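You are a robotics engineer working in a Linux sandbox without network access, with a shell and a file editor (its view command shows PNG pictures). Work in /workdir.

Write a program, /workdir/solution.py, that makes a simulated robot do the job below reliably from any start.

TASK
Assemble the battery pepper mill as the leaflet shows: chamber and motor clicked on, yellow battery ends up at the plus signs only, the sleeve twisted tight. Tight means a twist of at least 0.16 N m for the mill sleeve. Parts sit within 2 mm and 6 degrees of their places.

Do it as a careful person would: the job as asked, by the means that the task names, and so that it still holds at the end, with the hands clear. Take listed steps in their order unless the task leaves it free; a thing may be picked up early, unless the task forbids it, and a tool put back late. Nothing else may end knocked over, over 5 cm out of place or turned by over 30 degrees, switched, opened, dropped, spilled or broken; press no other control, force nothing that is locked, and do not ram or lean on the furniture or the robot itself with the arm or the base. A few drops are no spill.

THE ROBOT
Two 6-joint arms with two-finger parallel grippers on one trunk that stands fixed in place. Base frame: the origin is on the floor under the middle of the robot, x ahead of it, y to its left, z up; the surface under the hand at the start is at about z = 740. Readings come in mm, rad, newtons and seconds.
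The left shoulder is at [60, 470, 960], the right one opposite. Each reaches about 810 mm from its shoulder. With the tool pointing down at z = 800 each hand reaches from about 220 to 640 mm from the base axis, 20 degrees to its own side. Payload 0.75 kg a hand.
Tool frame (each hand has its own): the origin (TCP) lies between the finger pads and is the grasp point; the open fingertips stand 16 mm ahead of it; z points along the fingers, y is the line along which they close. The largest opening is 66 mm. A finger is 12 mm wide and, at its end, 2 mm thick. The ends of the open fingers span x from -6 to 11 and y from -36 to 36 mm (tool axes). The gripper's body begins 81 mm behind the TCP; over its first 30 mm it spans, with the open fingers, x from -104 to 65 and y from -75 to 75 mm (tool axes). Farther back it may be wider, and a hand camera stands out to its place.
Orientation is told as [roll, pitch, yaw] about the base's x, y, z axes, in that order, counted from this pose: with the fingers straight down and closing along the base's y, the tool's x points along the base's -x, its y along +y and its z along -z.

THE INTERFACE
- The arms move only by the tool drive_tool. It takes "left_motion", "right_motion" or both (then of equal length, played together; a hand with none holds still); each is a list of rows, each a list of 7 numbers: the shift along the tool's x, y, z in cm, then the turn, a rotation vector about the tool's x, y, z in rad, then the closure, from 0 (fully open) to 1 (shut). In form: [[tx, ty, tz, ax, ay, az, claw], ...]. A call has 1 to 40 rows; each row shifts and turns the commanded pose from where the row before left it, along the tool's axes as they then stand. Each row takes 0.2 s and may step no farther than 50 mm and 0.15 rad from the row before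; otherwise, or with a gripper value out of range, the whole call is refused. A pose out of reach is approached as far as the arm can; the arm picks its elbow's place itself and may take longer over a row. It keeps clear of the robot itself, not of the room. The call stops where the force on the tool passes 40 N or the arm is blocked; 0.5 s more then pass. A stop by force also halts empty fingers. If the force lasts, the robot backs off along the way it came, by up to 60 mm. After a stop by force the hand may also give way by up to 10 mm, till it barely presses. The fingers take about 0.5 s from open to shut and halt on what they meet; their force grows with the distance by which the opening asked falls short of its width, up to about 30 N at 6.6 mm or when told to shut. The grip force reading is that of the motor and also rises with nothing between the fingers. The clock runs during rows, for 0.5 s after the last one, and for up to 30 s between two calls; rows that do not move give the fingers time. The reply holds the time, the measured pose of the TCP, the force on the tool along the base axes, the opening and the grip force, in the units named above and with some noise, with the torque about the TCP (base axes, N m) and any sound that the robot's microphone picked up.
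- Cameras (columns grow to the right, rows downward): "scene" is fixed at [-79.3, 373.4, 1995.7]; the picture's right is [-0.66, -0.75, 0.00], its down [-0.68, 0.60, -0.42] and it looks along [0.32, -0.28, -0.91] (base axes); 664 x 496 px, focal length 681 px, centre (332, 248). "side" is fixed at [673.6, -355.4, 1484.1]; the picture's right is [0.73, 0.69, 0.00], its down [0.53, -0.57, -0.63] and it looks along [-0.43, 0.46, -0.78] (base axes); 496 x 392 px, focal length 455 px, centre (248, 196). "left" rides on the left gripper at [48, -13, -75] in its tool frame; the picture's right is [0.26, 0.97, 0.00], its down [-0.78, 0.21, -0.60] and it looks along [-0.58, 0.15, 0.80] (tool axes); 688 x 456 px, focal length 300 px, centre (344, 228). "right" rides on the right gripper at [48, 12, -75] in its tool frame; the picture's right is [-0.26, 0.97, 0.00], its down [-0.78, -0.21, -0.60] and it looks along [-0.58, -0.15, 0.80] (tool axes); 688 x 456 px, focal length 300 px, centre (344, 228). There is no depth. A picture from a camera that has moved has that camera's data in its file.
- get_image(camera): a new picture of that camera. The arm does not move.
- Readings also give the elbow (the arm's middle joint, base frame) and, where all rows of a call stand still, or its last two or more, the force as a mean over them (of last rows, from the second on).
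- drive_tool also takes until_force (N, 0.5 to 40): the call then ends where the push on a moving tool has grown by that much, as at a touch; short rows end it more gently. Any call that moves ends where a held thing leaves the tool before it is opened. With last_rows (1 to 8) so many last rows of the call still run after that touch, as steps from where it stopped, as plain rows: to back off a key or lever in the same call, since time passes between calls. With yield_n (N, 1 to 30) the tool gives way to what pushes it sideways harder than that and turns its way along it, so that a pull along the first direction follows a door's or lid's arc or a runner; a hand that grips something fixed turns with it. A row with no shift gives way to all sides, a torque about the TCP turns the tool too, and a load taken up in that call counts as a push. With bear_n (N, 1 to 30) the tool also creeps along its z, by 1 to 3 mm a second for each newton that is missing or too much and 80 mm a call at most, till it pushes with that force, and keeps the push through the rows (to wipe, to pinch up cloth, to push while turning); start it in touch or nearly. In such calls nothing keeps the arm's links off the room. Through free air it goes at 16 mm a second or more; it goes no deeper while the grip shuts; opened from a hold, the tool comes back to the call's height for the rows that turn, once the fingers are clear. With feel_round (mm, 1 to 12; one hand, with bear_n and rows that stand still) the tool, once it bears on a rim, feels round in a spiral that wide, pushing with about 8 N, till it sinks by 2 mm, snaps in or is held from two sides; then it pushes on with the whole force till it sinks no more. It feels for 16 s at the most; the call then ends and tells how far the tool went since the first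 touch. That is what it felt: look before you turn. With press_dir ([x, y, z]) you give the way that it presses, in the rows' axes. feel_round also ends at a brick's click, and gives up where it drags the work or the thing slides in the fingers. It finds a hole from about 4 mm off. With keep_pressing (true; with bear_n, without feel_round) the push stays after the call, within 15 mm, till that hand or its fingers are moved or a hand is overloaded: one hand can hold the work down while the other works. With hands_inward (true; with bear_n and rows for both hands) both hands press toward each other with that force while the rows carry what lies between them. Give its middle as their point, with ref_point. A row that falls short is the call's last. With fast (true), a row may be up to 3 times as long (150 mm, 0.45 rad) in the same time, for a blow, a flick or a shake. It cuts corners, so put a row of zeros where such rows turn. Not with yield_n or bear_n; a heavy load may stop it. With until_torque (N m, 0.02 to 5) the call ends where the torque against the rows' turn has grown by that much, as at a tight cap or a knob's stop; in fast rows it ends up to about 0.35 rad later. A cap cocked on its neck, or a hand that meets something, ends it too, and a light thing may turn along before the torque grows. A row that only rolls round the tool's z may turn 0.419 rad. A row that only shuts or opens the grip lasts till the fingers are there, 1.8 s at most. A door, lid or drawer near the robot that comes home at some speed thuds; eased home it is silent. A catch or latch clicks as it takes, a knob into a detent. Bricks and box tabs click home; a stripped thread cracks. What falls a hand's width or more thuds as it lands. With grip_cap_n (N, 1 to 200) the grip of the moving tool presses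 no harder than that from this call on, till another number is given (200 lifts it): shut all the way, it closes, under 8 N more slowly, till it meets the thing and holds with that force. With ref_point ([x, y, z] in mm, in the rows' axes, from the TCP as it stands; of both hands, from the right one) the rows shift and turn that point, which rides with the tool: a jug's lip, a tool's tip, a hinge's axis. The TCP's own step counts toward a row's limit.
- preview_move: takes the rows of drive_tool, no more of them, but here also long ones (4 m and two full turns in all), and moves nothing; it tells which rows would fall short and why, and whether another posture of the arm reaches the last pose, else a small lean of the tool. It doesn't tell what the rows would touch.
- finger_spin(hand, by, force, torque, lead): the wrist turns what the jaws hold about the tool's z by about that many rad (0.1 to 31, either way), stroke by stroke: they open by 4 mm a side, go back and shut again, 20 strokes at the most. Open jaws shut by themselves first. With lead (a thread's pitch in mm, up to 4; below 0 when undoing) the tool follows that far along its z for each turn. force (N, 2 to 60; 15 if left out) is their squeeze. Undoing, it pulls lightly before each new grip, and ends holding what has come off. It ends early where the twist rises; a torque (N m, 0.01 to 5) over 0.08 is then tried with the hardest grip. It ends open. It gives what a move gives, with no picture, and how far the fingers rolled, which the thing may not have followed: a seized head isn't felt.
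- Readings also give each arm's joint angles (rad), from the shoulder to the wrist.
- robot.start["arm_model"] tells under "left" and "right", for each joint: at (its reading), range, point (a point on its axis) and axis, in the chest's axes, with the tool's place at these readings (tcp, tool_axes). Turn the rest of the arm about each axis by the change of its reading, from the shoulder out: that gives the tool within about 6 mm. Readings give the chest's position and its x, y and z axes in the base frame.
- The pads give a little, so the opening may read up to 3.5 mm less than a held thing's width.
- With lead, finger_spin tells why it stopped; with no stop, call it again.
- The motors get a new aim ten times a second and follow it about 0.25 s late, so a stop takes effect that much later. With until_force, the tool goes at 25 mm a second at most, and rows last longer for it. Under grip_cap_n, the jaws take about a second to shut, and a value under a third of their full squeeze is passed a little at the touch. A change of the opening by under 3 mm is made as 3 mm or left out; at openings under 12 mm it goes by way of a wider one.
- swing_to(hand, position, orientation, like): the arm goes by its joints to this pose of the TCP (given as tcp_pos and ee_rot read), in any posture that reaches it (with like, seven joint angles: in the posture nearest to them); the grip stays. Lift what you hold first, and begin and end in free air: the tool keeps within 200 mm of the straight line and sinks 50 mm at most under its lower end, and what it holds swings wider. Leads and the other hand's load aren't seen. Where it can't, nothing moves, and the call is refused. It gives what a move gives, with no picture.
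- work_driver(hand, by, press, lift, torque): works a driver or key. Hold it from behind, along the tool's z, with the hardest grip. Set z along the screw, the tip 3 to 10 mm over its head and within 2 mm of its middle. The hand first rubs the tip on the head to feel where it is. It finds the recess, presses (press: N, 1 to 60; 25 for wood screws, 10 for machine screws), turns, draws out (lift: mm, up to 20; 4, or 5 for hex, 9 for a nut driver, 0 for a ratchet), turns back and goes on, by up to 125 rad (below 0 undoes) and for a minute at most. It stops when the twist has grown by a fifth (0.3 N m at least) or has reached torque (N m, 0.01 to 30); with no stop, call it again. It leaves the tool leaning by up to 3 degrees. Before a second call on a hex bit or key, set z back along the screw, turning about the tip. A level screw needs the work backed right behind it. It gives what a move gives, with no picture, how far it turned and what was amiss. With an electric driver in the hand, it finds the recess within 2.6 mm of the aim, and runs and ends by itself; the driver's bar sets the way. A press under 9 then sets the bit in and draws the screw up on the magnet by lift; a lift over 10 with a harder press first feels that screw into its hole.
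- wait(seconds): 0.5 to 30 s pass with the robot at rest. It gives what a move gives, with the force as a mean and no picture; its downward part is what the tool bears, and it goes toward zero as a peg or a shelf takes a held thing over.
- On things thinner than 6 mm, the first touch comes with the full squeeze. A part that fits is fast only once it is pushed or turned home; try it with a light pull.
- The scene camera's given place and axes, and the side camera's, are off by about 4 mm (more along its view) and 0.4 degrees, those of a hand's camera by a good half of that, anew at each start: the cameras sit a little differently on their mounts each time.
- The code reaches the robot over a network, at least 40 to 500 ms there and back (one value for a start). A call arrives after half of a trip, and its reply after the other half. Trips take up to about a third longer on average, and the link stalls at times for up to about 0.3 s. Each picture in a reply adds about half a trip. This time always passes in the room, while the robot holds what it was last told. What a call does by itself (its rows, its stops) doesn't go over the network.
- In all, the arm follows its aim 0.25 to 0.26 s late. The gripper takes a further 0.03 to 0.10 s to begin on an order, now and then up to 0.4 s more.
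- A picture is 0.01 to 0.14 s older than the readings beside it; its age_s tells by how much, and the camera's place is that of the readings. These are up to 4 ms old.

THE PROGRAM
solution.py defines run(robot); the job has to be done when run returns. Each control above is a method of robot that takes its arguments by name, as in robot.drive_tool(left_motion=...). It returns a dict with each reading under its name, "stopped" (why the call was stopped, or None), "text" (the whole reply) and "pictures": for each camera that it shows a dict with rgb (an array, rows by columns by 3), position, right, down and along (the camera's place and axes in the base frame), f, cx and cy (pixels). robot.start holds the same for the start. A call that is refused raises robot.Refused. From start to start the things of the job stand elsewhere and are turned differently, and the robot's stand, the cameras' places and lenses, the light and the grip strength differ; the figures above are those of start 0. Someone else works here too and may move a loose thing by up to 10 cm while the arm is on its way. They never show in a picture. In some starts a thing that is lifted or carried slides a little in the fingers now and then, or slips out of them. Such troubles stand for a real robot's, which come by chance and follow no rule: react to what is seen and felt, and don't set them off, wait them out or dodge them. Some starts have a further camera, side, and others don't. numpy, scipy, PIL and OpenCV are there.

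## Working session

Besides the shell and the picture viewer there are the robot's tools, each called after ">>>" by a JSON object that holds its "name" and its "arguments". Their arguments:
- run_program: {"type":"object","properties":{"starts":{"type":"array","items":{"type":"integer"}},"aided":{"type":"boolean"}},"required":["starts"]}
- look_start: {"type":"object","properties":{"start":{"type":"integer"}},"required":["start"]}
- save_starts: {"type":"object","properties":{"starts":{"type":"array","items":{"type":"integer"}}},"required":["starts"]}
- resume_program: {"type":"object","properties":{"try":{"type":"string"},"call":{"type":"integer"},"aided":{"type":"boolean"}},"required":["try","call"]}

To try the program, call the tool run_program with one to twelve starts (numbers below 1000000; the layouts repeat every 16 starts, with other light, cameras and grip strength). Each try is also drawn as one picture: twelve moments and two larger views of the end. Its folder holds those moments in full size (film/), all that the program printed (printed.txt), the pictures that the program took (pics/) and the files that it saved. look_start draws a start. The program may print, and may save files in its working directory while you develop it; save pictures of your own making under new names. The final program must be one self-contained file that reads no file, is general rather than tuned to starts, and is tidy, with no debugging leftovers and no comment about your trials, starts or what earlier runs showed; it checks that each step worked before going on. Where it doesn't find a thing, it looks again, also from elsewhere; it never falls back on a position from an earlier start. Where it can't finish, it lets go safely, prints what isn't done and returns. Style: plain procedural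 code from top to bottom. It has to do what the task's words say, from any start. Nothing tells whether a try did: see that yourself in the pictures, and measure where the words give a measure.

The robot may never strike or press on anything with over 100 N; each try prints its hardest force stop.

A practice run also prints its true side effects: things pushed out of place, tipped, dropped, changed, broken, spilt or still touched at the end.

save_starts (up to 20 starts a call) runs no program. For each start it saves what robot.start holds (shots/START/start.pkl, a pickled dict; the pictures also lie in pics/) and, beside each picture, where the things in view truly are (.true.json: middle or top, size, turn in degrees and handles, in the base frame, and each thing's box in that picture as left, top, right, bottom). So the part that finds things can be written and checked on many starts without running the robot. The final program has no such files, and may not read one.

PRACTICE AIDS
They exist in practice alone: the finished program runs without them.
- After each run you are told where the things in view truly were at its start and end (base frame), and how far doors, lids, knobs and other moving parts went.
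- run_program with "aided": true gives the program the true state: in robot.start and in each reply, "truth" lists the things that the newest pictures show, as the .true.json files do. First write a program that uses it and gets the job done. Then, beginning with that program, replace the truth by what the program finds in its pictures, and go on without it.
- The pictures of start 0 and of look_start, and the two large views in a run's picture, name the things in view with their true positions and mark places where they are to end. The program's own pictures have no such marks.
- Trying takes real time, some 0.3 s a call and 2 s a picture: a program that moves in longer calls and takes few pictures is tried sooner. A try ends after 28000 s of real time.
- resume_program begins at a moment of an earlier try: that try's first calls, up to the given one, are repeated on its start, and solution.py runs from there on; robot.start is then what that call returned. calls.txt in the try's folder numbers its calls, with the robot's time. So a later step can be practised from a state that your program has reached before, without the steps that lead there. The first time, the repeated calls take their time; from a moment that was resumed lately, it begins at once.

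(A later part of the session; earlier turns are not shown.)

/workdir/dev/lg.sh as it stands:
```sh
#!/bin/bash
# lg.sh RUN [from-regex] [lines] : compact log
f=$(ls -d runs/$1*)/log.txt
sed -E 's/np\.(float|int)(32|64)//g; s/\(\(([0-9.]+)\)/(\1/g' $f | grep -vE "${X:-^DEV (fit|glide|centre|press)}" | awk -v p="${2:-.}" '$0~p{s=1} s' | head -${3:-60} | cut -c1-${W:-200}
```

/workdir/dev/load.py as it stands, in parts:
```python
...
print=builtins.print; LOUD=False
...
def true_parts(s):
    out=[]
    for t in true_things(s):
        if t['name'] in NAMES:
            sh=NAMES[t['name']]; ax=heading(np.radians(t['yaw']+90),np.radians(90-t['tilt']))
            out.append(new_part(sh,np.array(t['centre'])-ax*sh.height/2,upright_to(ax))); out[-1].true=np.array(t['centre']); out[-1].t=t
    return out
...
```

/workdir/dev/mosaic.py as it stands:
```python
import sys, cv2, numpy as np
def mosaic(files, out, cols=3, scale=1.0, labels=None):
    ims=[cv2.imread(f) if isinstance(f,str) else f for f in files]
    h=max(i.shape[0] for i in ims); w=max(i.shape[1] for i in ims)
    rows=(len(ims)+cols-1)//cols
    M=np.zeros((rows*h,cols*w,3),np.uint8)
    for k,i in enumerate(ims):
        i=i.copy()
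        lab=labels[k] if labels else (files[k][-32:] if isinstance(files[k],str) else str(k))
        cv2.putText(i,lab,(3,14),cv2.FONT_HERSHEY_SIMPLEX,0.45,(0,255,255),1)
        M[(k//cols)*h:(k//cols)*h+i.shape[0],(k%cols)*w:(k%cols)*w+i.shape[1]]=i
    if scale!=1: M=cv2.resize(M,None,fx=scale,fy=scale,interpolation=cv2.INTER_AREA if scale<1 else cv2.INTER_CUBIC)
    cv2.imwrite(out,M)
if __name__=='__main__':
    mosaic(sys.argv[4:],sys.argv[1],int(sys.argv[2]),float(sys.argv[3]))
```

```bash
cd /workdir; cat dev/src/h_plan.py dev/src/i_look.py dev/src/j_grip.py
```

```text
# ---------------------------------------------------------------- keeping clear of things

TRUNK = hull([(x, y, z) for x in (-200, 130) for y in (-560, 560) for z in (500, 930)])
LINK = convex([(-30, -40, 40, -40, 40), (330, -40, 40, -40, 40)], 400)
TRAVEL_GAP = 20.0


def arm_solids(hand, q):
    """A hand and its forearm as convex solids, each with the frame that it is given in."""
    _, joints, pos, rot = chain(hand, q)
    solids = [(solid, pos, rot) for solid in BODY]
    for side in (1, -1):
        solids += [(solid, pos + side * ARM[hand].width / 2 * rot[:, 1], rot * [1, side, 1]) for solid in FINGER]
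    for start, end in (joints[1:3], joints[2:4]):
        solids.append((LINK, start, upright_to(unit(end - start))))
    return solids


def clearance(hand, q, width=None, load=None, ignore=(), other=None, aloft=False):
    """The smallest gap between an arm and anything else, for each of some postures.

    The load is the part in the hand, if it is to count; other is the posture of the other arm.
    Aloft, the gap to the table counts for less, so that ways lead high over whatever lies there.
    """
    q, width = np.atleast_2d(q), ARM[hand].width if width is None else width
    finger = np.concatenate([solid.skin for solid in FINGER + [PAD]]) + [0, width / 2, 0]
    local = [finger, finger * [1, -1, 1]] + [solid.skin for solid in BODY]
    local = np.concatenate(local + ([load.pos + load.shape.skin @ load.rot.T] if load else []))
    _, joints, pos, rot = chain(hand, q)
    forearm = joints[:, 2, None] + np.linspace(0, 1, 8)[:, None] * (joints[:, 3] - joints[:, 2])[:, None]
    points = np.concatenate([pos[:, None] + local @ rot.transpose(0, 2, 1), forearm], axis=1).astype(np.float32)
    padding = np.r_[ramp(local[:, 2], -20, -70) * 6, np.full(8, 42.0)]
    gap = (points[..., 2] - WORLD.floor[cells(points)] - padding) * (0.3 if aloft else 1) + padding
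    partner = OTHER[hand]
    things = [(solid, np.zeros(3), np.eye(3)) for solid in WORLD.stands + WORLD.posts + [TRUNK]]
    things += arm_solids(partner, posture(partner) if other is None else other)
    things += [(part.shape, *world_pose(part)) for part in WORLD.parts if part.hand != hand and part not in ignore]
    low, high = points.min(axis=1) - 70, points.max(axis=1) + 70
    for thing, origin, axes in things:
        round_part = hasattr(thing, 'field')
        corners = origin + (thing.skin if round_part else thing.corners) @ axes.T
        near = np.all((low < corners.max(axis=0)) & (high > corners.min(axis=0)), axis=1)
        distance = shape_distance if round_part else solid_distance
        gap[near] = np.minimum(gap[near], distance(thing, (points[near] - origin) @ axes))
    return (gap - padding).min(axis=1)


def sweep(a, b):
    """About how far the gripper's parts go between two postures."""
    return norm((b - a) * [500, 500, 450, 250, 300, 110])


def plan_path(hand, goal):
    """Postures to pass through on the way to the goal: two random trees, grown until they meet, or None."""
    ends, load = np.array([posture(hand), goal]), ARM[hand].held
    end_gaps = clearance(hand, ends, load=load, aloft=True)

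    def free_share(a, b):
        line = np.linspace(a, b, int(sweep(a, b) / 14) + 2)
        needed = (end_gaps - 1.5 + 0.06 * sweep(line[:, None], ends)).min(axis=1).clip(max=TRAVEL_GAP)
        for first in range(0, len(line), 24):
            blocked = clearance(hand, line[first:first + 24], load=load, aloft=True) < needed[first:first + 24]
            if blocked.any():
                return max(first + blocked.argmax() - 2, 0) / (len(line) - 1)
        return 1.0

    def grow(tree, target):
        branch = min(tree, key=lambda b: sweep(b[-1], target))
        share = free_share(branch[-1], target)
        if share > 0:
            tree.append(branch + [branch[-1] + share * (target - branch[-1])])
        return share

    rng, trees = np.random.default_rng(int(WORLD.reply['t'])), [[[ends[0]]], [[ends[1]]]]
    if free_share(*ends) == 1:
        return [goal]
    for attempt in range(300):
        side = attempt % 2
        target = ends[side] + rng.random() * (ends[1 - side] - ends[side]) * (attempt % 4 > 1)
        target = target + (0.3 + attempt / 100) * rng.normal([0, -0.7, 0, 0, 0, 0], [0.5, 0.4, 0.5, 0.5, 0.5, 0.5])
        if grow(trees[side], target.clip(JOINT_LOW, JOINT_HIGH)) and grow(trees[1 - side], trees[side][-1][-1]) == 1:
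            path, short = trees[0][-1] + trees[1][-1][-2::-1], [ends[0]]
            while len(path) > 1:
                skip = next((i for i in range(len(path) - 1, 1, -1) if free_share(path[0], path[i]) == 1), 1)
                path = path[skip:]
                short.append(path[0])
            return short[1:]
    return None


def take_path(hand, path):
    for via in path:
        follow(hand, [via])
    print('DEV arrived', hand, len(path), (tool_pose(hand)[0] - forward(hand, path[-1])[0]).round(1), np.degrees(norm(turn_vector(tool_pose(hand)[1] @ forward(hand, path[-1])[1].T))).round(1), (1000 * (posture(hand) - path[-1])).round(), path[-1], ARM[hand].slack / PLAY) if LOUD > 2 else 0  # DEV


def travel(hand, goal):
    """Takes an arm to a posture through free air."""
    path = plan_path(hand, goal)
    if not path:
        raise Trouble(f'there is no free way for the {hand} hand')
    take_path(hand, path)


def parked(hand):
    return mirrored_posture(hand, PARKING)


def park(hand):
    if sweep(posture(hand), parked(hand)) > 40:
        travel(hand, parked(hand))


def line_to(hand, pos, rot, spacing=12.0):
    """Postures along the straight line from the tool's present pose to this one."""
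    q, (start, axes), path = posture(hand), tool_pose(hand), []
    swing = turn_vector(rot @ axes.T)
    for share in np.linspace(0, 1, int(max(norm(pos - start), 150 * norm(swing)) / spacing) + 2)[1:]:
        q = posture_near(hand, start + share * (pos - start), turn(share * swing) @ axes, q)
        path.append(q)
    return path


def shift_hand(hand, shift):
    """A straight move that keeps the tool's orientation."""
    pos, rot = tool_pose(hand)
    follow(hand, line_to(hand, pos + shift, rot), fine=True)


def withdraw(hand):
    """Takes a hand that is close to something away from it: upward with a load, else where there is most room."""
    load = ARM[hand].held
    for _ in range(6):
        if clearance(hand, posture(hand), load=load)[0] > 12:
            break
        pos, rot = tool_pose(hand)
        ways = [UP] if load else [-rot[:, 2], UP]
        shift_hand(hand, 25 * max(ways, key=lambda way: clearance(hand, line_to(hand, pos + 25 * way, rot)).mean()))


def glide(hand, pos, rot, point, way):
    """Advances a point of the tool along a line to its place in this pose, in short, corrected steps.

    Tells how far short of it the tool has stayed. Where something blocks it, it takes the push off again.
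    """
    arm = ARM[hand]
    lag, friction, unloaded, waited = 0.0, 6.0, arm.command, 0
    for _ in range(90):
        miss = pose_error(hand, pos, rot, point)[0]
        left = miss @ way
        aside, step = miss - left * way, min(left, np.clip(left / 4, 1.5, 8.0))
        TRACE.append('%.1f(%.1f,%.1f|%.0f)' % (left, norm(aside), lag, -arm.force @ way))  # DEV
        if left < 0.4:
            break
        if norm(aside) > 2.5 and waited < 4:
            nudge(hand, point, 0.6 * aside, rot)
            waited += 1
            continue
        nudge(hand, point, step * way + 0.5 * aside, rot)
        gained, push = left - pose_error(hand, pos, rot, point)[0] @ way, -arm.force @ way
        lag = lag + step - gained if gained < 0.4 * step else 0.0
        if lag == 0:
            friction, unloaded = max(push, 0.7 * friction + 0.3 * push), arm.command
        elif lag > 14 or (lag > 2 and push > friction + 3):
            drive(hand, [unloaded])
            break
    print('DEV glide', *TRACE) if LOUD > 1 else 0; TRACE.clear()  # DEV
    return left


# ---------------------------------------------------------------- looking closely

def camera_postures(hand, target, distances):
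    """Postures from which a hand's camera sees a point beyond its fingertips."""
    distance, *angles = np.reshape(np.meshgrid(distances, np.arange(0, 360, 20), (0, 15, 30, 50, 70, 90),
                                               (0, 180, 90, -90)), (4, -1))
    rot, (place, axes) = tool_axes(*np.radians(angles)), camera_mount(hand)
    aim = place + distance[:, None] * (axes @ unit(np.array([0, -0.3, 1])))
    q = inverse(hand, target - np.einsum('nij,nj->ni', rot, aim), rot)
    return q[leeway(q) > 0.08]


def planned_view(hand, q):
    """Where a picture in this posture would be taken from."""
    (pos, rot), (place, axes), partner = forward(hand, q), camera_mount(hand, ARM[hand].mount), OTHER[hand]
    hands = {hand: (pos, rot, ARM[hand].width), partner: (*tool_pose(partner), ARM[partner].width)}
    return Record(camera=hand, pos=pos + rot @ place, rot=rot @ axes, hands=hands, f=300.0,
                  centre=np.array([344, 228]), rgb=np.empty((456, 688, 0)))


def information(eyes, target):
    """How well pictures from these places fix a point, in each direction."""
    sight = eyes - target
    across = np.eye(3) - 0.95 * unit(sight)[..., :, None] * unit(sight)[..., None, :]
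    return across * (150 / norm(sight)[..., None, None]) ** 1.5


def look_at(hand, points, views=(), ignore=(), distance=130.0, others=(None,), steepest=1.0):
    """A picture of some points, from where it adds most to the views at hand; None if there is no such place.

    The parts to ignore hide nothing. The arm stays clear of the other one in each of the other postures.
    """
    target, parts = points.mean(axis=0), [part for part in WORLD.parts if part not in ignore]
    if ARM[hand].width < FULL_OPENING - 3 and not ARM[hand].held:
        set_opening(hand, FULL_OPENING)
    known = 0.03 * np.eye(3) + sum(information(view.pos, target) * visible(view, points, parts).mean()
                                   for view in views)
    q = camera_postures(hand, target, distance * np.array([1, 1.3, 1.7, 2.3]))
    pos, rot = forward(hand, q)
    eyes = pos + rot @ camera_mount(hand)[0]
    gains = information(eyes, target)
    costs = sweep(q, posture(hand)) / 2500 + 6 * (unit(eyes - target)[:, 2] - steepest).clip(min=0)
    hopes, choices = np.log(np.linalg.det(known + gains)) - costs, []
    for i in np.argsort(-hopes):
        if len(choices) > 2 and hopes[i] < max(choices)[0]:
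            break
        if all(clearance(hand, q[i], load=ARM[hand].held, other=other)[0] > 22 for other in others):
            share = visible(planned_view(hand, q[i]), points, parts).mean()
            if share > 0.3:
                choices.append((np.log(np.linalg.det(known + share ** 2 * gains[i])) - costs[i], i))
    for _, i in sorted(choices, reverse=True)[:3]:
        path = plan_path(hand, q[i])
        if path:
            take_path(hand, path)
            return steady_look(hand)
    return None


def steady_look(hand):
    pause()
    return look(hand)


def skin_points(part):
    pos, rot = world_pose(part)
    return pos + part.shape.skin[::len(part.shape.skin) // 30 + 1] @ rot.T


def inspect(hand, part, count, views=()):
    """Takes more close pictures of a part."""
    views = list(views)
    for _ in range(count):
        view = look_at(hand, skin_points(part), views, [part], 110 + 0.5 * part.shape.height, steepest=0.9)
        views += [view] if view else []
    return views


# ---------------------------------------------------------------- the mill

# The parts in the order of the leaflet, each battery with its well.
ORDER = [(FOOT, 0), (RING, 0), (SHAFT, 0), (CHAMBER, 0), (MOTOR, 0),
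         (BATTERY, 0), (BATTERY, 1), (BATTERY, 2), (BATTERY, 3), (SLEEVE, 0)]
# For each part: the height of its lower end over the foot's, and the heights over that at which it first
# has to be in line, at which it meets its opening, and to which it has to come while it is held.
SEATS = {RING: (25, 16, 16, 11), SHAFT: (25, 16, 16, 0), CHAMBER: (34.2, 49, 7, 0), MOTOR: (72, 11, 7, 0),
         BATTERY: (141, 39, 36, 30), SLEEVE: (86, 113, 91, 0)}
THREAD_LENGTH = 3.0


def on_mill(shape):
    return next((part for part in WORLD.mill if part.shape is shape), None)


def seat_for(shape, well=0):
    """Where a part belongs on the mill. The batteries for the minus wells go in upside down."""
    foot, (height, clear, entry, release) = WORLD.mill[0], SEATS[shape]
    pos = foot.pos + (height + (well > 1) * shape.height) * foot.rot[:, 2]
    if shape is BATTERY:
        pos = pos + (on_mill(MOTOR) or foot).rot @ (WELLS[well] * [1, 1, 0])
    seat = new_part(shape, pos, foot.rot @ about(0, np.pi * (well > 1)))
    seat.clear, seat.hover, seat.entry, seat.release = clear, clear + 25, entry, release
    return seat


# ---------------------------------------------------------------- choosing a grip

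WIDTH = {FOOT: 52, RING: 26, SHAFT: 11, CHAMBER: 52, MOTOR: 45.6, BATTERY: 14, SLEEVE: 52}
# For each part: the heights at which it may be held, and how far ahead of the TCP that point may then lie.
GRIPS = {FOOT: ((21,), (5,)), RING: ((13,), (11.5,)), SHAFT: ((35.5,), (11, 14)), CHAMBER: ((35,), (5,)),
         MOTOR: ((62, 80), (4, 10)), BATTERY: ((25.2,), (11.8, 13.5)), SLEEVE: ((85, 105), (4, 10))}
AZIMUTHS = np.radians(np.arange(0, 360, 10))


def opening_for(shape):
    return min(WIDTH[shape] + 24, FULL_OPENING)


def new_grip(shape, lean, roll, height, reach):
    """A way to hold a part, as its pose in the tool frame. At lean 0 the fingers come from over its top."""
    rot = tool_axes(0.0, np.pi / 2 - lean, roll)
    grip = new_part(shape, [0, 0, reach] - height * rot[2], rot.T)
    grip.reach = reach
    return grip


def grips(shape):
    """All ways to hold a part, each with how well it is liked."""
    heights, reaches = GRIPS[shape]
    for lean, roll, height, reach in itertools.product(np.radians(np.arange(0, 181, 15)), (0, np.pi), heights, reaches):
        grip = new_grip(shape, lean, roll, height, reach)
        skin = grip.pos + shape.skin @ grip.rot.T
        if min(solid_distance(solid, skin).min() for solid in BODY) > 8 and (lean > 0 or roll == 0):
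            yield (1 - 0.1 * lean) * (1 if reach == reaches[0] else 0.5), grip


def stand_off(grip):
    """How far the hand has to draw back for its fingertips to be well clear of the part."""
    skin = grip.pos + grip.shape.skin @ grip.rot.T
    return FINGERTIP - skin[np.abs(skin[:, 0]) < 20, 2].min(initial=grip.reach) + 24


def way_out(grip, rot):
    """The shift that takes open fingers clear of a part that they have put on the mill."""
    return 40 * UP if grip.shape is BATTERY else -stand_off(grip) * rot[..., 2]


def tool_poses(grip, pos, rot):
    """Poses of the tool that go with a grip and the part's pose, turned all round the part's axis."""
    axes = rot @ about(2, AZIMUTHS) @ grip.rot.T
    return pos - axes @ grip.pos, axes


def ease(hand, pos, rot, shifts):
    """How comfortably (up to 1) the arm takes tool poses and these shifts from them, and the postures."""
    q = np.array([inverse(hand, pos + shift, rot) for shift in [0] + shifts])
    comfort = np.minimum(ramp(leeway(q), 0.03, 0.3), ramp(q[..., 2], 0.45, 1.0)).min(axis=0)
    return np.where(np.abs(q - q[0]).max(axis=(0, 2)) < 0.9, comfort, 0), q


def roominess(hand, postures, limits, width, ignore):
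    """From 0 to 1: how the gaps round an arm in some postures compare with the least and the ample ones."""
    gaps = [clearance(hand, q, width, ignore=ignore, other=parked(OTHER[hand])) for q in postures]
    return np.sqrt(np.minimum.reduce([ramp(gap, *limit) for gap, limit in zip(gaps, limits)]))


def table_options(hand, grip, place, ignore, least=0.0):
    """For each azimuth: how good a grip is to take a part from a place, or to set it down there (0: no good).

    Also gives the postures at the place, drawn back from it, and lifted.
    """
    pos, rot = tool_poses(grip, place.pos, upright_to(place.rot[:, 2]))
    value, q = ease(hand, pos, rot, [-stand_off(grip) * rot[..., 2], 40 * UP])
    value *= ramp(-rot[:, 2, 2], 0, 0.4) * (1 - ramp(np.abs(rot[:, 2, 1]), 0.1, 0.7))
    good = value > least
    value[~good] = 0
    if good.any():
        value[good] *= roominess(hand, [q[0, good], q[:2, good].mean(axis=0), q[1, good]],
                                 [(1, 8), (3, 10), (8, 18)], opening_for(grip.shape), ignore)
    return value, q


def seat_options(hand, grip, seat, ignore, least=0.0):
    """For each azimuth: how good a grip is to bring a part to its seat.

    Also gives the postures at the seat, hovering over it, and drawn away from it.
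    """
    pos, rot = tool_poses(grip, seat.pos + seat.release * UP, seat.rot)
    value, q = ease(hand, pos, rot, [(seat.hover - seat.release) * UP, way_out(grip, rot)])
    good = value > least
    value[~good] = 0
    if good.any():
        # A finger may come to rest on a battery that is already in.
        tightest = (-5.5, 2) if grip.shape is BATTERY else (0.5, 6)
        value[good] *= roominess(hand, q[:, good], [tightest, (8, 18), (5, 15)], WIDTH[grip.shape] + 5, ignore)
    return value, q


def takes(part, ignore):
    """The ways to get a part into a hand, the best first: (value, hand, grip)."""
    if part.hand:
        return [(1.0, part.hand, part)]
    ways = [(liking * table_options(hand, grip, part, ignore)[0].max(), hand, grip)
            for liking, grip in grips(part.shape) for hand in HANDS]
    return sorted((way for way in ways if way[0] > 0), key=lambda way: -way[0])


def best_way(ways, options, goal, ignore, least=0.0):
    """Of some ways to take a part, the best one that also brings it to a goal: (value, hand, grip)."""
    best = (least, None, None)
    for value, hand, grip in ways:
        if value > best[0]:
            value *= options(hand, grip, goal, ignore, best[0] / value)[0].max()
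            best = max(best, (value, hand, grip), key=lambda way: way[0])
    return best


def choose(hand, value, q, task):
    """The best of the options that the arm can get to; it goes there. Gives the option's index."""
    for i in np.argsort(-np.where(value > 0, value - np.nan_to_num(sweep(q, posture(hand))) / 20000, -9))[:4]:
        path = plan_path(hand, q[i]) if value[i] > 0 else None
        if path:
            take_path(hand, path)
            return i
    raise Trouble(f'the {hand} hand finds no way to {task}')


# ---------------------------------------------------------------- room on the table

def room_at(points, ignore):
    """The level distance from some points to the nearest thing that stands or lies on the table."""
    things = [part.pos + part.shape.skin @ part.rot.T for part in WORLD.parts if part not in ignore and not part.hand]
    things = np.concatenate(things + [post.corners for post in WORLD.posts] + [np.zeros((1, 3))])
    room = norm(points[..., None, :2] - things[:, :2]).min(axis=-1)
    return np.minimum.reduce([room] + [solid_distance(stand, points) for stand in WORLD.stands])


def level_room(points):
    """The distance from some points to the nearest edge of a board."""
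    edges = ndimage.maximum_filter(WORLD.floor, 3) != ndimage.minimum_filter(WORLD.floor, 3)
    return CELL * ndimage.distance_transform_edt(~edges)[cells(points)]


def floor_spots(low, high, step):
    spots = grid_points(low, high, step, [0.0]).reshape(-1, 3)
    spots[:, 2] = WORLD.floor[cells(spots)]
    return spots


def table_places(part):
    """Free, level places to set a part down at, standing or lying."""
    shape, spots = part.shape, floor_spots((260, -120), (490, 400), 15.0)
    worth = np.minimum(room_at(spots, [part]), 110) + np.minimum(level_room(spots), 15 + shape.height / 2)
    worth -= 0.15 * norm(spots[:, :2] - [360, 80])
    for fixed in WORLD.mill[:1]:
        worth -= (170 - norm(spots - fixed.pos)).clip(min=0)
    for _ in range(6):
        spot = spots[worth.argmax()]
        worth[norm(spots - spot) < 70] = -np.inf
        for axis in [UP] * (shape is not BATTERY) + list(heading(AZIMUTHS[::3], 0 * AZIMUTHS[::3]).T):
            place = new_part(shape, spot + resting_height(shape, axis) * UP - axis * shape.height / 2, upright_to(axis))
            skin = place.pos + shape.skin @ place.rot.T
            if room_at(skin, [part]).min() > 25 and level_room(skin).min() > 6:
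                yield place


def stopover(part, onward):
    """The best way to take a part to a place on the table: (value, hand, grip, place).

    Onward is a function that tells how good a place is for going on from there.
    """
    ways, best = takes(part, [part]), (0.0, None, None, None)
    for place in table_places(part) if ways else ():
        value, hand, grip = best_way(ways, table_options, place, [part], best[0])
        if hand:
            best = max(best, (min(value, onward(place)), hand, grip, place), key=lambda way: way[0])
            if best[0] > min(0.7 * ways[0][0], 0.3):
                break
    return best


TURNER, HOLDER = 'left', 'right'
TURNING_GRIP = new_grip(SLEEVE, 0.0, 0.0, 105, 4)
HOLDING_GRIPS = [new_grip(MOTOR, np.radians(lean), 0.0, 3, 5) for lean in (80, 75, 70)]


def mill_worth(spots):
    """From 0 to 1: how good some spots are for the mill to stand at, for both arms' reach and for room."""
    value = np.ones(len(spots))
    for hand, grip in ((TURNER, TURNING_GRIP), (HOLDER, HOLDING_GRIPS[1])):
        pos, rot = tool_poses(grip, spots[:, None] + SEATS[grip.shape][0] * UP, np.eye(3))
        rot = np.tile(rot, (len(spots), 1, 1))
        comfort = ease(hand, pos.reshape(-1, 3), rot, [-stand_off(grip) * rot[..., 2]])[0]
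        value = np.minimum(value, comfort.reshape(len(spots), -1).max(axis=1))
    for part in WORLD.parts:
        if part.shape in (MOTOR, BATTERY, SLEEVE) and part not in WORLD.mill and not part.hand:
            value *= 0.2 + 0.8 * ramp(norm(spots - middle(part)), 80, 100 if part.shape is MOTOR else 125)
    own = WORLD.mill + [part for part in WORLD.parts if part.shape is FOOT]
    value *= ramp(norm(spots[:, :2] - [340, 100]), 500, 0)
    return value * ramp(room_at(spots, own), 32, 65) * ramp(level_room(spots), 25, 36)
```

```bash
cd /workdir; cat dev/src/k_pick.py dev/src/l_place.py dev/src/m_twist.py
```

```text
# ---------------------------------------------------------------- measuring parts

SURE = 0.3
# How far a part may be off, as shifts and turns: in the tool's axes when held, else in those of the base.
IN_HAND = np.array([2.5, 0.5, 2.5, 0.025, 0.1, 0.025])
ON_TABLE = np.array([2.0, 2.0, 1.0, 0.01, 0.01, 0.001])


def others_than(*parts):
    return [part for part in WORLD.parts if part not in parts]


def refit(groups, views, **options):
    """Fits groups of parts to pictures and tells whether they show each group; if not, nothing is moved."""
    before = [(part, part.pos, part.rot) for group, _ in groups for part in group]
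    if views:
        fit_groups(groups, views, WORLD.parts, **options)
        if all(any(part.score > SURE and part.support >= 25 for part in group) for group, _ in groups):
            return True
    for part, pos, rot in before:
        part.pos, part.rot = pos, rot
    return False


def yellow_on_top(battery, views):
    """Whether a battery's yellow end is where its model has it."""
    votes = 0.0
    for view, (height, sign) in itertools.product(views, ((5, -1), (11, -1), (39, 1), (45, 1))):
        pos, rot = world_pose(battery, view)
        toward = unit(np.cross(rot[:, 2], np.cross(view.pos - pos, rot[:, 2])))
        point = (pos + height * rot[:, 2] + 7.5 * toward)[None]
        if visible(view, point, WORLD.parts)[0]:
            pixel = project(view, point)[0][None]
            votes += sign * (sample(layers(view)['yellow'], pixel) - sample(layers(view)['green'], pixel)).sum()
    return votes >= 0


def lose(part):
    WORLD.parts.remove(part)
    raise Trouble(f'the {part.shape.name} is not where it was taken to be')


def examine(hand, part):
    """Fits a loose part to close pictures, trying it upright and the other way round too. Gives the pictures."""
    shape, views, others = part.shape, inspect(hand, part, 2), others_than(part)
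    if not views:
        raise Trouble(f'the {hand} hand finds no place from which to see the {shape.name}')
    twins = []
    for start in (part, flipped(part)):
        twins.append(new_part(shape, start.pos, start.rot))
        fit_part(twins[-1], views, 2.5, 0.1, others, starts=50)
        if abs(start.rot[2, 2]) > 0.9:
            axis = np.sign(start.rot[2, 2]) * UP
            centre = np.r_[middle(part)[:2], WORLD.floor[cells(middle(part))] + shape.height / 2]
            twins.append(new_part(shape, centre - axis * shape.height / 2, aligned(twins[-1].rot, UP, axis)))
            fit_groups([([twins[-1]], ON_TABLE * [1.3, 1.3, 1, 0.6, 0.6, 1])], views, others, starts=50)
    best = max(twins, key=lambda twin: twin.score * twin.support ** 0.5 * (1 + 0.1 * (twin.rot[2, 2] > 0.999)))
    print('DEV examine', shape.name, [(round(float(t.score), 2), int(t.support), round(float(np.degrees(np.arccos(t.rot[2, 2]))))) for t in twins], (middle(best) - middle(part)).round(1), middle(best).round(1))  # DEV
    if best.score < SURE:
        WORLD.decoys += [part] * (not part.examined)
        lose(part)
    part.pos, part.rot, part.examined = best.pos, best.rot, True
    if (shape is RING and part.rot[2, 2] < -0.5) or (shape is BATTERY and not yellow_on_top(part, views)):
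        part.pos, part.rot = flipped(part).pos, flipped(part).rot
    return views


def check_hold(hand):
    """Looks how the part lies in the hand."""
    part, view = ARM[hand].held, steady_look(hand)
    if holds(hand, part.shape):
        for scale in (1, 2.5):
            if refit([([part], IN_HAND * [scale, 1, scale, 1, scale, 1])], [view], starts=60):
                return view
    raise Trouble(f'the {part.shape.name} is not held as it should be')


# ---------------------------------------------------------------- picking up and setting down

def holds(hand, shape):
    return -6 < ARM[hand].width - WIDTH[shape] < 2.5


def centre_on(hand, pos, rot):
    """Brings the middle between the fingers onto that of this pose, so that both touch at once."""
    for _ in range(4):
        aside = pose_error(hand, pos, rot)[0] @ rot * [1, 1, 0]
        TRACE.append('c%.1f,%.1f' % tuple(aside[:2]))  # DEV
        if np.all(np.abs(aside) < [0.9, 0.45, 1]):
            break
        nudge(hand, np.zeros(3), 0.7 * rot @ aside, rot)
    print('DEV centre', *TRACE) if LOUD > 1 else 0; TRACE.clear()  # DEV


def grasp(hand, part, grip, like):
    """Advances the open fingers round a part and shuts them, gently at first."""
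    rot = aligned(like, grip.rot[:, 2], part.rot[:, 2])
    pos = part.pos - rot @ grip.pos
    if glide(hand, pos, rot, np.zeros(3), rot[:, 2]) < 3:
        centre_on(hand, pos, rot)
        set_opening(hand, 0.0, grip_cap_n=6)
        set_opening(hand, 0.0, grip_cap_n=200)
        pause()
        print('DEV closed', part.shape.name, ARM[hand].width, WORLD.reply[hand + '_gripper_force'])  # DEV
        if holds(hand, part.shape):
            return
    open_and_leave(hand, opening_for(part.shape), -stand_off(grip) * rot[:, 2])
    raise Trouble(f'the fingers did not get hold of the {part.shape.name}')


def open_and_leave(hand, width, shift):
    set_opening(hand, width)
    pause()
    shift_hand(hand, shift)


def pick(hand, part, grip, views):
    """Takes a part up from where it lies."""
    value, q = table_options(hand, grip, part, [part])
    set_opening(hand, opening_for(part.shape))
    best = choose(hand, value, q[1], f'take the {part.shape.name}')
    views = views + [steady_look(hand)]
    fit_part(part, views, 1.5, 0.03, WORLD.parts)
    if fit_part(Record(**vars(part)), views[-1:], 1.5, 0.02, others_than(part)) < 0.8 * SURE:
        lose(part)
    grasp(hand, part, grip, forward(hand, q[0, best])[1])
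    origin, frame = tool_pose(hand)
    pos, rot = (part.pos - origin) @ frame, frame.T @ part.rot
    along = (grip.reach * UP - pos) @ rot[:, 2]
    pinch, level = (pos + along * rot[:, 2]) * [1, 0, 1], unit(rot[:, 2] * [1, 0, 1])
    part.pos, part.rot, part.reach = pinch - along * level, aligned(rot, UP, level), grip.reach
    part.hand, ARM[hand].held = hand, part
    shift_hand(hand, 45 * UP)
    withdraw(hand)
    check_hold(hand)


def let_go(hand, width, shift):
    part = ARM[hand].held
    (part.pos, part.rot), part.hand, ARM[hand].held = world_pose(part), None, None
    open_and_leave(hand, width, shift)


def put_down(hand, place):
    """Sets the held part down on the table."""
    part = ARM[hand].held
    value, q = table_options(hand, part, place, [part])
    best = choose(hand, value, q[2], f'set the {part.shape.name} down')
    check_hold(hand)
    rot = aligned(forward(hand, q[0, best])[1], part.rot[:, 2], place.rot[:, 2])
    if glide(hand, place.pos - rot @ part.pos - 2 * UP, rot, middle(part), -UP) > 7:
        raise Trouble(f'something is in the way where the {part.shape.name} is to be set down')
    let_go(hand, opening_for(part.shape), -stand_off(part) * rot[:, 2])


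def detours(part, options, goal, least):
    """Moves on the table that open a way from a part to a goal: (value, hand, grip, place, the part to move)."""
    def onward(place, ignore=()):
        return best_way(takes(place, [part, *ignore]), options, goal, [part, *ignore])[0]

    yield stopover(part, onward) + (part,)
    for other in others_than(part, *WORLD.mill) if not part.hand else ():
        freed = onward(part, [other]) if norm(middle(other) - middle(part)) < 200 else 0
        if freed > least:
            yield stopover(other, lambda place: freed * (norm(middle(place) - middle(part)) > 150)) + (other,)


def get_hold(part, options, goal):
    """Takes a part with a grip that brings it to a goal, and gives the hand.

    Where there is no good grip, it moves the part or one that is in the way instead, and gives None.
    """
    def plan():
        return best_way(takes(part, [part]), options, goal, [part])

    views = []
    if not part.hand:
        hand = plan()[1] or ('left' if part.pos[1] > 0 else 'right')
        park(OTHER[hand])
        views = examine(hand, part)
    value, hand, grip = plan()
    print('DEV plan', part.shape.name, round(value, 2), hand, grip and (round(np.degrees(np.arccos(-grip.rot[2, 2]))), grip.reach), WORLD.reply['t'])  # DEV
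    place, moved = None, part
    if value < 0.08:
        detour = max(detours(part, options, goal, 2 * value), key=lambda way: way[0])
        print('DEV detour', detour[0], detour[1], detour[3] and middle(detour[3]), detour[4].shape.name)  # DEV
        if detour[0] > 2 * value:
            value, hand, grip, place, moved = detour
    if not hand:
        raise Trouble(f'there is no way to take the {part.shape.name} to its place')
    park(OTHER[hand])
    if not moved.hand:
        pick(hand, moved, grip, views if moved is part else examine(hand, moved))
    if place:
        put_down(hand, place)
    return None if place else hand


# ---------------------------------------------------------------- putting a part on the mill

SNAPPING = (CHAMBER, MOTOR)
# The openings at which both fingertips meet the top of a part.
TIP_OPENING = {RING: 19, SHAFT: 0, CHAMBER: 46, MOTOR: 0, BATTERY: 0}


def pose_over(part, seat, height, like):
    """The tool's pose that has the held part this high over its seat."""
    rot = aligned(like, part.rot[:, 2], seat.rot[:, 2])
    return seat.pos + height * WORLD.mill[0].rot[:, 2] - rot @ part.pos, rot


def ends(seat):
    """The heights, in a part's own frame, of its lower and its upper end when it is on the mill."""
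    return (0.0, seat.shape.height) if seat.rot[2, 2] > 0 else (seat.shape.height, 0.0)


def junction(seat):
    """Points round the opening that a part goes into, and round the part's end as it hovers there."""
    base, radius = seat.pos + ends(seat)[0] * seat.rot[:, 2], max(seat.shape.radius, 13) + 1.5
    return np.concatenate([base + ring_points(radius, seat.clear + rise, AZIMUTHS[::3]) for rise in (1, 14)])


def measure(views, scale, *groups):
    """Fits the mill, and further groups of parts, to the same pictures."""
    spread = np.r_[ON_TABLE[:5], 0.04 if on_mill(MOTOR) else 0.001]
    if not refit([*groups, (WORLD.mill, spread * scale)], [view for view in views if view]):
        WORLD.in_doubt = max(part.score for part in WORLD.mill) < SURE + 0.1
        raise Trouble('the pictures do not show the mill and its next part as they should be')


def line_up(hand, well):
    """Brings the held part to just over its opening, measuring with both hands' cameras. Gives the tool's axes."""
    part, helper = ARM[hand].held, OTHER[hand]
    seat = seat_for(part.shape, well)
    value, q = seat_options(hand, part, seat, [part])
    best = choose(hand, value, q[1], f'bring the {part.shape.name} to the mill')
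    like = forward(hand, q[0, best])[1]
    side = look_at(helper, junction(seat), [check_hold(hand)], [part], 120.0, q[:, best], steepest=0.7)
    measure([side, steady_look(hand)], 1.5, ([part], IN_HAND * 1.5))
    for height in (8, 6, 4):
        seat = seat_for(part.shape, well)
        glide(hand, *pose_over(part, seat, seat.clear + height, like), part.pos + ends(seat)[0] * part.rot[:, 2], -UP)
        before = world_pose(part)[0] - seat.pos
        measure([side and steady_look(helper), look(hand)], 0.5, ([part], IN_HAND * 0.5))
        if norm(world_pose(part)[0] - seat_for(part.shape, well).pos - before) < 1.0:
            break
    return like


def yielding(hand, point):
    """The change of an arm's command that presses a point of the tool straight down with 1 N more."""
    pos, rot = tool_pose(hand)
    return -jacobian(hand, posture(hand), pos + rot @ point)[2] / STIFFNESS


def press(hand, point, most):
    """Presses straight down with a point of the tool, harder and harder until it snaps; then eases off."""
    arm, (pos, rot) = ARM[hand], tool_pose(hand)
    jac, way = jacobian(hand, posture(hand), pos + rot @ point), yielding(hand, point)
    lag, load = arm.command - arm.read, 0
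    while load < most and 'snap' not in WORLD.sounds:
        miss = pose_error(hand, pos, rot, point)[0]
        if miss[2] > 7 or arm.force[2] > 33:
            break
        drive(hand, [arm.command + 4 * way + np.linalg.solve(jac, np.r_[miss[:2], np.zeros(4)])], rest=2)
        load += 4
        print('DEV press', load, (-pose_error(hand, pos, rot, point)[0]).round(1), np.degrees(turn_vector(tool_pose(hand)[1] @ rot.T)).round(1), arm.force) if LOUD > 1 else 0  # DEV
    drive(hand, [arm.read + lag + 2 * way], rest=2)
    print('DEV eased', load, (-pose_error(hand, pos, rot, point)[0]).round(1), arm.force)  # DEV


def put_on(hand, well):
    """Lowers the held part into its place, clicks it on if it is of that kind, and lets go."""
    part = ARM[hand].held
    like = line_up(hand, well)
    seat, snaps = seat_for(part.shape, well), part.shape in SNAPPING
    tip, goal = part.pos + ends(seat)[0] * part.rot[:, 2], seat.release - 2.0 * snaps
    WORLD.sounds = ''
    height = goal + glide(hand, *pose_over(part, seat, goal, like), tip, -UP)
    print('DEV height', round(height, 1), 'entry', seat.entry, 'release', seat.release, ARM[hand].force)  # DEV
    if height > min(seat.entry - 2, seat.release + 6):
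        raise Trouble(f'the {part.shape.name} stops {height:.0f} mm over its place')
    if snaps:
        press(hand, tip, 36)
    width = WIDTH[BATTERY] + 4 if part.shape is BATTERY else opening_for(part.shape)
    let_go(hand, width, way_out(part, tool_pose(hand)[1]))
    rest = seat_for(part.shape, well)
    part.pos, part.rot = rest.pos, aligned(part.rot, UP, rest.rot[:, 2])


def height_over_seat(hand, part, well):
    """Measures how far a part that was put on the mill stands over its place."""
    seat, helper = seat_for(part.shape, well), OTHER[hand]
    views = [steady_look(helper), look(hand)]
    if part.shape in (BATTERY, SLEEVE):
        views = views[:1] + [look_at(hand, skin_points(part), views[:1], [part], 150.0, steepest=0.8) or views[1]]
    for rise in (0, 0.3 * seat.entry, seat.release, seat.entry):
        part.pos = seat.pos + rise * UP
        if refit([([part], np.array([0.7, 0.7, 3, 0.02, 0.02, 0.01])), (WORLD.mill, ON_TABLE)], views):
            break
    else:
        lose(part)
    seat = seat_for(part.shape, well)
    off = middle(part) - middle(seat)
    print('DEV off seat', part.shape.name, off.round(1), np.degrees(angle_between(part.rot[:, 2], seat.rot[:, 2])).round(1), round(part.score, 2), part.support, WORLD.sounds)  # DEV
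    if norm(off[:2]) > 2.5 or angle_between(part.rot[:, 2], seat.rot[:, 2]) > 0.1:
        raise Trouble(f'the {part.shape.name} sits askew')
    return off[2]


def push_home(hand, part):
    """Presses a part that is in line down with the fingertips."""
    shape, upper = part.shape, ends(part)[1]
    grip = new_grip(shape, np.pi * (upper == 0), 0.0, upper, FINGERTIP)
    grip.pos[0] += 4 * (TIP_OPENING[shape] == 0)
    value, q = table_options(hand, grip, part, [part])
    park(OTHER[hand])
    set_opening(hand, TIP_OPENING[shape])
    best = choose(hand, value, q[1], f'press the {shape.name}')
    side = look_at(OTHER[hand], skin_points(part), [], [part], 150.0, q[:2, best], steepest=0.7)
    refit([([part] + WORLD.mill, ON_TABLE)], [view for view in (side, steady_look(hand)) if view])
    rot = aligned(forward(hand, q[0, best])[1], UP, -UP)
    if glide(hand, part.pos - rot @ grip.pos - 4 * UP, rot, FINGERTIP * UP, -UP) > 1:
        press(hand, FINGERTIP * UP, 40 if shape in SNAPPING else 8)
    shift_hand(hand, 40 * UP)


def add_part(shape, well):
    """Puts the next part on the mill, or makes a move that prepares that."""
    seat = seat_for(shape, well)
    loose = [part for part in others_than(*WORLD.mill) if part.shape is shape]
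    if len(loose) > 1:
        loose.sort(key=lambda part: (not part.hand, -best_way(takes(part, [part]), seat_options, seat, [part])[0]))
    part = loose[0]
    hand = get_hold(part, seat_options, seat)
    if not hand:
        return
    put_on(hand, well)
    for last_look in (False, True):
        height = height_over_seat(hand, part, well)
        if height < 1.6 and (shape not in SNAPPING or 'snap' in WORLD.sounds or last_look):
            break
        if last_look or shape is SLEEVE:
            raise Trouble(f'the {shape.name} stands {height:.1f} mm over its place')
        push_home(hand, part)
    seat = seat_for(shape, well)
    part.pos, part.rot = seat.pos, aligned(part.rot, UP, seat.rot[:, 2])
    WORLD.mill.append(part)
    if shape is MOTOR:
        read_labels(hand, part)


def read_labels(hand, motor):
    """Finds out which way the labels and the wells of the motor face."""
    top = motor.pos + np.concatenate([ring_points(23.5, height, AZIMUTHS[::3]) for height in (LABEL_FROM, 106)])
    views = []
    for _ in range(2):
        views += filter(None, [look_at(hand, top, views, [motor], 130.0, steepest=0.75)])
    turn_to_labels(motor, views, others_than(motor))
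    measure(views, 1.0)


def set_up_foot():
    """Stands the foot where both hands can work on the mill, unless it stands at such a place."""
    foot = next(part for part in WORLD.parts if part.shape is FOOT)
    spots = floor_spots((260, 20), (450, 200), 10.0)
    worth = mill_worth(spots)
    here = mill_worth(foot.pos[None])[0] if foot.rot[2, 2] > 0.995 and not foot.hand else 0
    print('DEV foot', foot.pos.round(), round(here, 2), spots[worth.argmax()], worth.max().round(2))  # DEV
    if here < min(0.5, 0.7 * worth.max()):
        place = new_part(FOOT, spots[worth.argmax()], np.eye(3))
        hand = get_hold(foot, table_options, place)
        if hand:
            put_down(hand, place)
        return
    park('right')
    examine('left', foot)
    if foot.rot[2, 2] > 0.995:
        WORLD.mill = [foot]


# ---------------------------------------------------------------- twisting the sleeve tight

WOUND_UP = 2.7
# Torques in N m: what has to be felt, with a margin over the 0.16 asked for, and where the turn ends early.
TIGHT_TWIST, ENOUGH_TWIST = 0.21, 0.55
HOLDING_RISES = (0.0, 1.5, 4.5)


def twist_felt(hand):
    """The mean torque with which the sleeve resists a clockwise turn."""
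    readings = []
    for _ in range(4):
        pause()
        readings.append(-ARM[hand].moment @ tool_pose(hand)[1][:, 2])
    return np.mean(readings)


def roll(hand, angle):
    """Turns the tool clockwise about its own axis."""
    drive(hand, [ARM[hand].command - SIDE[hand] * angle * np.eye(6)[5]])


def grip_sleeve():
    """Takes the sleeve from above, with the wrist wound up for a long turn."""
    sleeve, rot = on_mill(SLEEVE), tool_axes(0.0, np.pi / 2, 0.0)
    top = sleeve.pos - rot @ TURNING_GRIP.pos
    q = inverse(TURNER, *tool_poses(TURNING_GRIP, sleeve.pos + stand_off(TURNING_GRIP) * UP, np.eye(3)))
    if np.isnan(q).all():
        raise Trouble('the sleeve is out of reach from above')
    goal = q[np.nanargmin(np.abs(q[:, 5] - SIDE[TURNER] * WOUND_UP))]
    set_opening(TURNER, FULL_OPENING)
    travel(TURNER, goal)
    band = sleeve.pos + np.concatenate([ring_points(27.0, height, AZIMUTHS[::3]) for height in (0, 110, 135)])
    side = look_at(HOLDER, band, [], [], 190.0, [goal, inverse(TURNER, top, forward(TURNER, goal)[1])], steepest=0.4)
    measure([side, steady_look(TURNER)], 1.5)
    grasp(TURNER, sleeve, TURNING_GRIP, forward(TURNER, goal)[1])


def hold_flange(rise):
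    """Takes the mill from the side by the motor's flange, since the motor can turn in the chamber. Gives the grip."""
    motor, choices = on_mill(MOTOR), []
    for grip in HOLDING_GRIPS:
        pos, rot = tool_poses(grip, motor.pos, np.eye(3))
        value, q = ease(HOLDER, pos, rot, [-stand_off(grip) * rot[..., 2]])
        good = value > 0
        for postures in q[:, good] if good.any() else ():
            value[good] *= ramp(clearance(HOLDER, postures, FULL_OPENING, ignore=WORLD.mill), 3, 20) ** 0.5
        choices.append((value, q, grip))
    value, q, grip = max(choices, key=lambda choice: choice[0].max())
    set_opening(HOLDER, FULL_OPENING)
    best = choose(HOLDER, value, q[1], 'hold the mill')
    measure([steady_look(HOLDER)], 1.0)
    grasp(HOLDER, new_part(CHAMBER, motor.pos + rise * UP, motor.rot), grip, forward(HOLDER, q[0, best])[1])
    print('DEV holder', (tool_pose(HOLDER)[0] + 5 * tool_pose(HOLDER)[1][:, 2] - WORLD.mill[0].pos).round(1), value.max())  # DEV
    return grip


def click_on_again():
    """Draws the sleeve and the motor up a little and presses them down until the motor snaps in."""
    pos, rot = tool_pose(TURNER)
    glide(TURNER, pos + 4.5 * UP, rot, np.zeros(3), UP)
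    WORLD.sounds = ''
    glide(TURNER, pos, rot, np.zeros(3), -UP)
    press(TURNER, np.zeros(3), 40)
    WORLD.motor_loose = 'snap' not in WORLD.sounds


def tighten():
    """Runs the sleeve down its thread, then twists it tight against the other hand, pressing down meanwhile."""
    arm, sleeve = ARM[TURNER], on_mill(SLEEVE)
    park(HOLDER)
    grip_sleeve()
    idle, lag, way = twist_felt(TURNER), arm.command - arm.read, yielding(TURNER, np.zeros(3))
    WORLD.sounds = ''
    if not WORLD.tight:
        drive(TURNER, [arm.command + 7 * way])
        for _ in range(4 * (not WORLD.twists)):
            roll(TURNER, 0.78)
        sleeve.pos = seat_for(SLEEVE).pos - THREAD_LENGTH * UP
        drive(TURNER, [arm.command + 12 * way])
        grip = hold_flange(HOLDING_RISES[WORLD.twists % len(HOLDING_RISES)])
        WORLD.twists += 1
        felt = [0.0]
        while len(felt) < 20 and felt[-1] < ENOUGH_TWIST:
            roll(TURNER, 0.075)
            felt.append(twist_felt(TURNER) - idle)
        print('DEV twist', round(idle, 2), np.array(felt), arm.force, WORLD.sounds)  # DEV
        WORLD.tight = np.mean(sorted(felt)[-2:]) > TIGHT_TWIST
        WORLD.motor_loose |= 'pop' in WORLD.sounds
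        roll(TURNER, -felt[-1] / 12)
        open_and_leave(HOLDER, FULL_OPENING, -stand_off(grip) * tool_pose(HOLDER)[1][:, 2])
        drive(TURNER, [arm.read + lag], rest=2)
    if WORLD.motor_loose:
        click_on_again()
    open_and_leave(TURNER, FULL_OPENING, stand_off(TURNING_GRIP) * UP)
```

```bash
cd /workdir; ls runs/031_start118 | head -30; ls runs/031_start118/pics | head -8;  ls runs/031_start118/pics | wc -l; head -12 runs/031_start118/calls.txt | cut -c1-150; du -sh runs; df -h /workdir | tail -1; cat dev/sf.py; cat dev/d1.py; cat runs/031_start118/pics/001*.json
```

```text
calls.txt
ck_1.pkl
ck_2.pkl
ck_3.pkl
ck_4.pkl
ck_5.pkl
ck_6.pkl
film
film.png
log.txt
pics
printed.txt
solution.py
000_left.json
000_left.png
000_right.json
000_right.png
000_scene.json
000_scene.png
000_side.json
000_side.png
344
1 1.8 s drive_tool
2 2.7 s drive_tool
3 4.3 s drive_tool
4 5.4 s wait
5 5.5 s get_image
6 6.6 s drive_tool
7 7.8 s wait
8 7.9 s get_image
9 9.6 s drive_tool
10 10.7 s wait
11 10.8 s get_image
12 12.7 s drive_tool
2.7G	runs
/dev/vda        252G  4.3G   77G   6% /
# show fits: run index[:viewpos] ...
exec(open('dev/load.py').read())
run=glob.glob('runs/%s*'%sys.argv[1])[0]; V=load_views(run+'/views.pkl'); F=undump(run+'/fits.pkl'); ims=[]; labs=[]
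if len(sys.argv)==2:
    for i,(P,vs) in enumerate(F): print(i,P[0].shape.name,len(P),round(float(P[0].score),2),vs,end=' | ')
    sys.exit()
import os
for a in sys.argv[2:]:
    P,vs=F[int(a.split(':')[0])]
    for k in ([vs[int(a.split(':')[1])]] if ':' in a else vs):
        ims.append(overlay(V[k],P,n=int(os.environ.get('N',370)),zoom=float(os.environ.get('Z',1.6)))); labs.append('%s v%d %s'%(a,k,V[k].camera))
mosaic(ims,'dev/m1.png',min(len(ims),int(os.environ.get('C',3))),labels=labs)
exec(open('dev/load.py').read())
LOG=[]
def print(*a): LOG.append(' '.join(str(x) for x in a).replace('np.float64','').replace('np.int64','').replace('np.float32',''))
for s in map(int,sys.argv[1:]):
    V=load_survey(s); TP=undump('dev/cal/w%d.pkl'%s)[0]; t=time.time(); off=np.median([middle(p)-p.true for p in TP if p.score>.3],0)
    find_stands(V); find_boards(V); vols=[colour_volume(V,AREA_LOW,AREA_HIGH,x) for x in (3.5,7)]; t1=time.time()-t
    known=[]; out='L%d st%d t%.0f '%(s,len(WORLD.stands),t1); bad=[]
    for k in [SLEEVE,FOOT,MOTOR]+[BATTERY]*4+[RING,CHAMBER,SHAFT]:
        LOG.clear(); C=candidates(k,vols[k in (SLEEVE,FOOT,MOTOR)],V,known); T=[p.true+off for p in TP if p.shape is k]
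        if not C: out+=k.name+' NONE '; bad+=LOG[:5]; continue
        P=C[0]; [take_out(v,P) for v in vols]; known.append(P); err=lambda P:min(norm(middle(P)-x) for x in T); e=err(P)
        out+='|%s %.0f %.2f/%.2f %.0f'%(k.name[-3:],e,P.worth,max([c.worth for c in C if err(c)>10],default=0),np.degrees(np.arccos(P.rot[2,2])))
        if e>6: bad+=[l for l in LOG][:0]+['%s true %s nearest guess %s'%(k.name,T[0].round(),[(round(err(c)),round(c.worth,2)) for c in sorted(C,key=err)[:2]]), 'took %s'%middle(P).round()]
    builtins.print(out,'t%.0f'%(time.time()-t),flush=True); [builtins.print('    ',l) for l in bad]
    dump('dev/cal/f%d'%s,(known,WORLD.floor,WORLD.stands))cat: 'runs/031_start118/pics/001*.json': No such file or directory
```

```bash
cd /workdir; dev/lg.sh 031_start118 . 45; tail -5 runs/031_start118/printed.txt; python3 - <<'E'
import sys; sys.path.insert(0,'dev')
exec(open('dev/load.py').read())
for p in true_parts(6): print(p.shape.name,p.true,p.rot[:,2])
E
```

```text
DEV cal 652 2667 0.2652685728930143 0.2905540629008969 [ 1.62 -1.    3.03] [-0.93 -0.32 -0.01]
DEV cal 819 3299 0.31800936541980307 0.30745469069446923 [ 1.5  -1.13  2.98] [-1.03 -0.28 -0.03]
DEV cal 800 3264 0.254297881752752 0.22599197949947084 [ 1.56 -1.06  3.04] [-1.04 -0.22  0.03]
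DEV found sleeve []
DEV found foot [([422.0, -105.0, 763.0], 0.32)]
DEV found motor [([371.0, 213.0, 768.0], 0.51)]
DEV found battery [([309.0, -124.0, 757.0], 0.54)]
DEV found battery [([309.0, -78.0, 757.0], 0.56)]
DEV found battery [([309.0, -170.0, 757.0], 0.53), ([308.0, -32.0, 756.0], 0.52)]
DEV found battery [([308.0, -32.0, 756.0], 0.52)]
DEV found burr ring [([451.0, 449.0, 755.0], 0.75), ([452.0, 453.0, 754.0], 0.39)]
DEV found chamber [([222.0, -358.0, 767.0], 0.39)]
DEV found burr shaft [([728.0, -405.0, 748.0], 0.3)]
100 s: not to be seen: sleeve
CHECKPOINT 1 call 86 t 133.4
=== mill 0 [] cpu 55
DEV found sleeve [([457.0, -117.0, 774.0], 0.63)]
DEV found foot []
DEV found chamber []
DEV found burr shaft [([723.0, -305.0, 750.0], 0.32), ([728.0, -406.0, 748.0], 0.3)]
229 s: not to be seen: foot, chamber
CHECKPOINT 2 call 168 t 257.4
=== mill 0 [] cpu 80
DEV found foot []
DEV found chamber [([420.0, 329.0, 773.0], 0.66)]
DEV found burr shaft [([218.0, -344.0, 750.0], 0.33)]
359 s: not to be seen: foot
CHECKPOINT 3 call 253 t 383.6
=== mill 0 [] cpu 103
DEV found foot []
DEV found burr shaft [([218.0, -345.0, 750.0], 0.32), ([728.0, -406.0, 748.0], 0.3)]
486 s: not to be seen: foot
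CHECKPOINT 4 call 338 t 506.2
=== mill 0 [] cpu 121
DEV found foot []
DEV found burr shaft []
609 s: not to be seen: foot, burr shaft
CHECKPOINT 5 call 423 t 629.9
=== mill 0 [] cpu 140
DEV found foot []
DEV found burr shaft [([216.0, -357.0, 748.0], 0.31), ([719.0, -386.0, 757.0], 0.31)]
731 s: not to be seen: foot
CHECKPOINT 6 call 508 t 753.0
=== mill 0 [] cpu 160
foot [370.  78. 760.] [0. 0. 1.]
burr ring [453. 443. 753.] [ 0.3  -0.43  0.85]
burr shaft [495. 181. 769.] [0. 0. 1.]
battery [305. -37. 757.] [1. 0. 0.]
battery [305. -83. 757.] [1. 0. 0.]
battery [ 305. -129.  757.] [1. 0. 0.]
battery [ 305. -175.  757.] [1. 0. 0.]
chamber [421. 324. 772.] [0. 0. 1.]
motor [371. 208. 770.] [ 0.98 -0.17 -0.14]
sleeve [ 453. -123.  776.] [-0.05 -1.    0.  ]
```

```bash
cd /workdir; ls runs/031_start118/pics | sed -n 9,20p; cat dev/mosaic.py; python3 - <<'E'
import sys,glob,cv2; sys.path.insert(0,'dev')
from mosaic import mosaic
fs=sorted(f for f in glob.glob('runs/031_start118/pics/*.png') if not '/000_' in f)[:26]
ims=[cv2.resize(cv2.imread(f),(344,228),interpolation=cv2.INTER_AREA) for f in fs]
mosaic(ims[:24],'dev/m1.png',4,labels=[f.split('/')[-1] for f in fs[:24]])
E
```

```text
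006_left.json
006_left.png
009_left.json
009_left.png
013_left.json
013_left.png
016_left.json
016_left.png
020_left.json
020_left.png
023_left.json
023_left.png
import sys, cv2, numpy as np
def mosaic(files, out, cols=3, scale=1.0, labels=None):
    ims=[cv2.imread(f) if isinstance(f,str) else f for f in files]
    h=max(i.shape[0] for i in ims); w=max(i.shape[1] for i in ims)
    rows=(len(ims)+cols-1)//cols
    M=np.zeros((rows*h,cols*w,3),np.uint8)
    for k,i in enumerate(ims):
        i=i.copy()
        lab=labels[k] if labels else (files[k][-32:] if isinstance(files[k],str) else str(k))
        cv2.putText(i,lab,(3,14),cv2.FONT_HERSHEY_SIMPLEX,0.45,(0,255,255),1)
        M[(k//cols)*h:(k//cols)*h+i.shape[0],(k%cols)*w:(k%cols)*w+i.shape[1]]=i
    if scale!=1: M=cv2.resize(M,None,fx=scale,fy=scale,interpolation=cv2.INTER_AREA if scale<1 else cv2.INTER_CUBIC)
    cv2.imwrite(out,M)
if __name__=='__main__':
    mosaic(sys.argv[4:],sys.argv[1],int(sys.argv[2]),float(sys.argv[3]))
```

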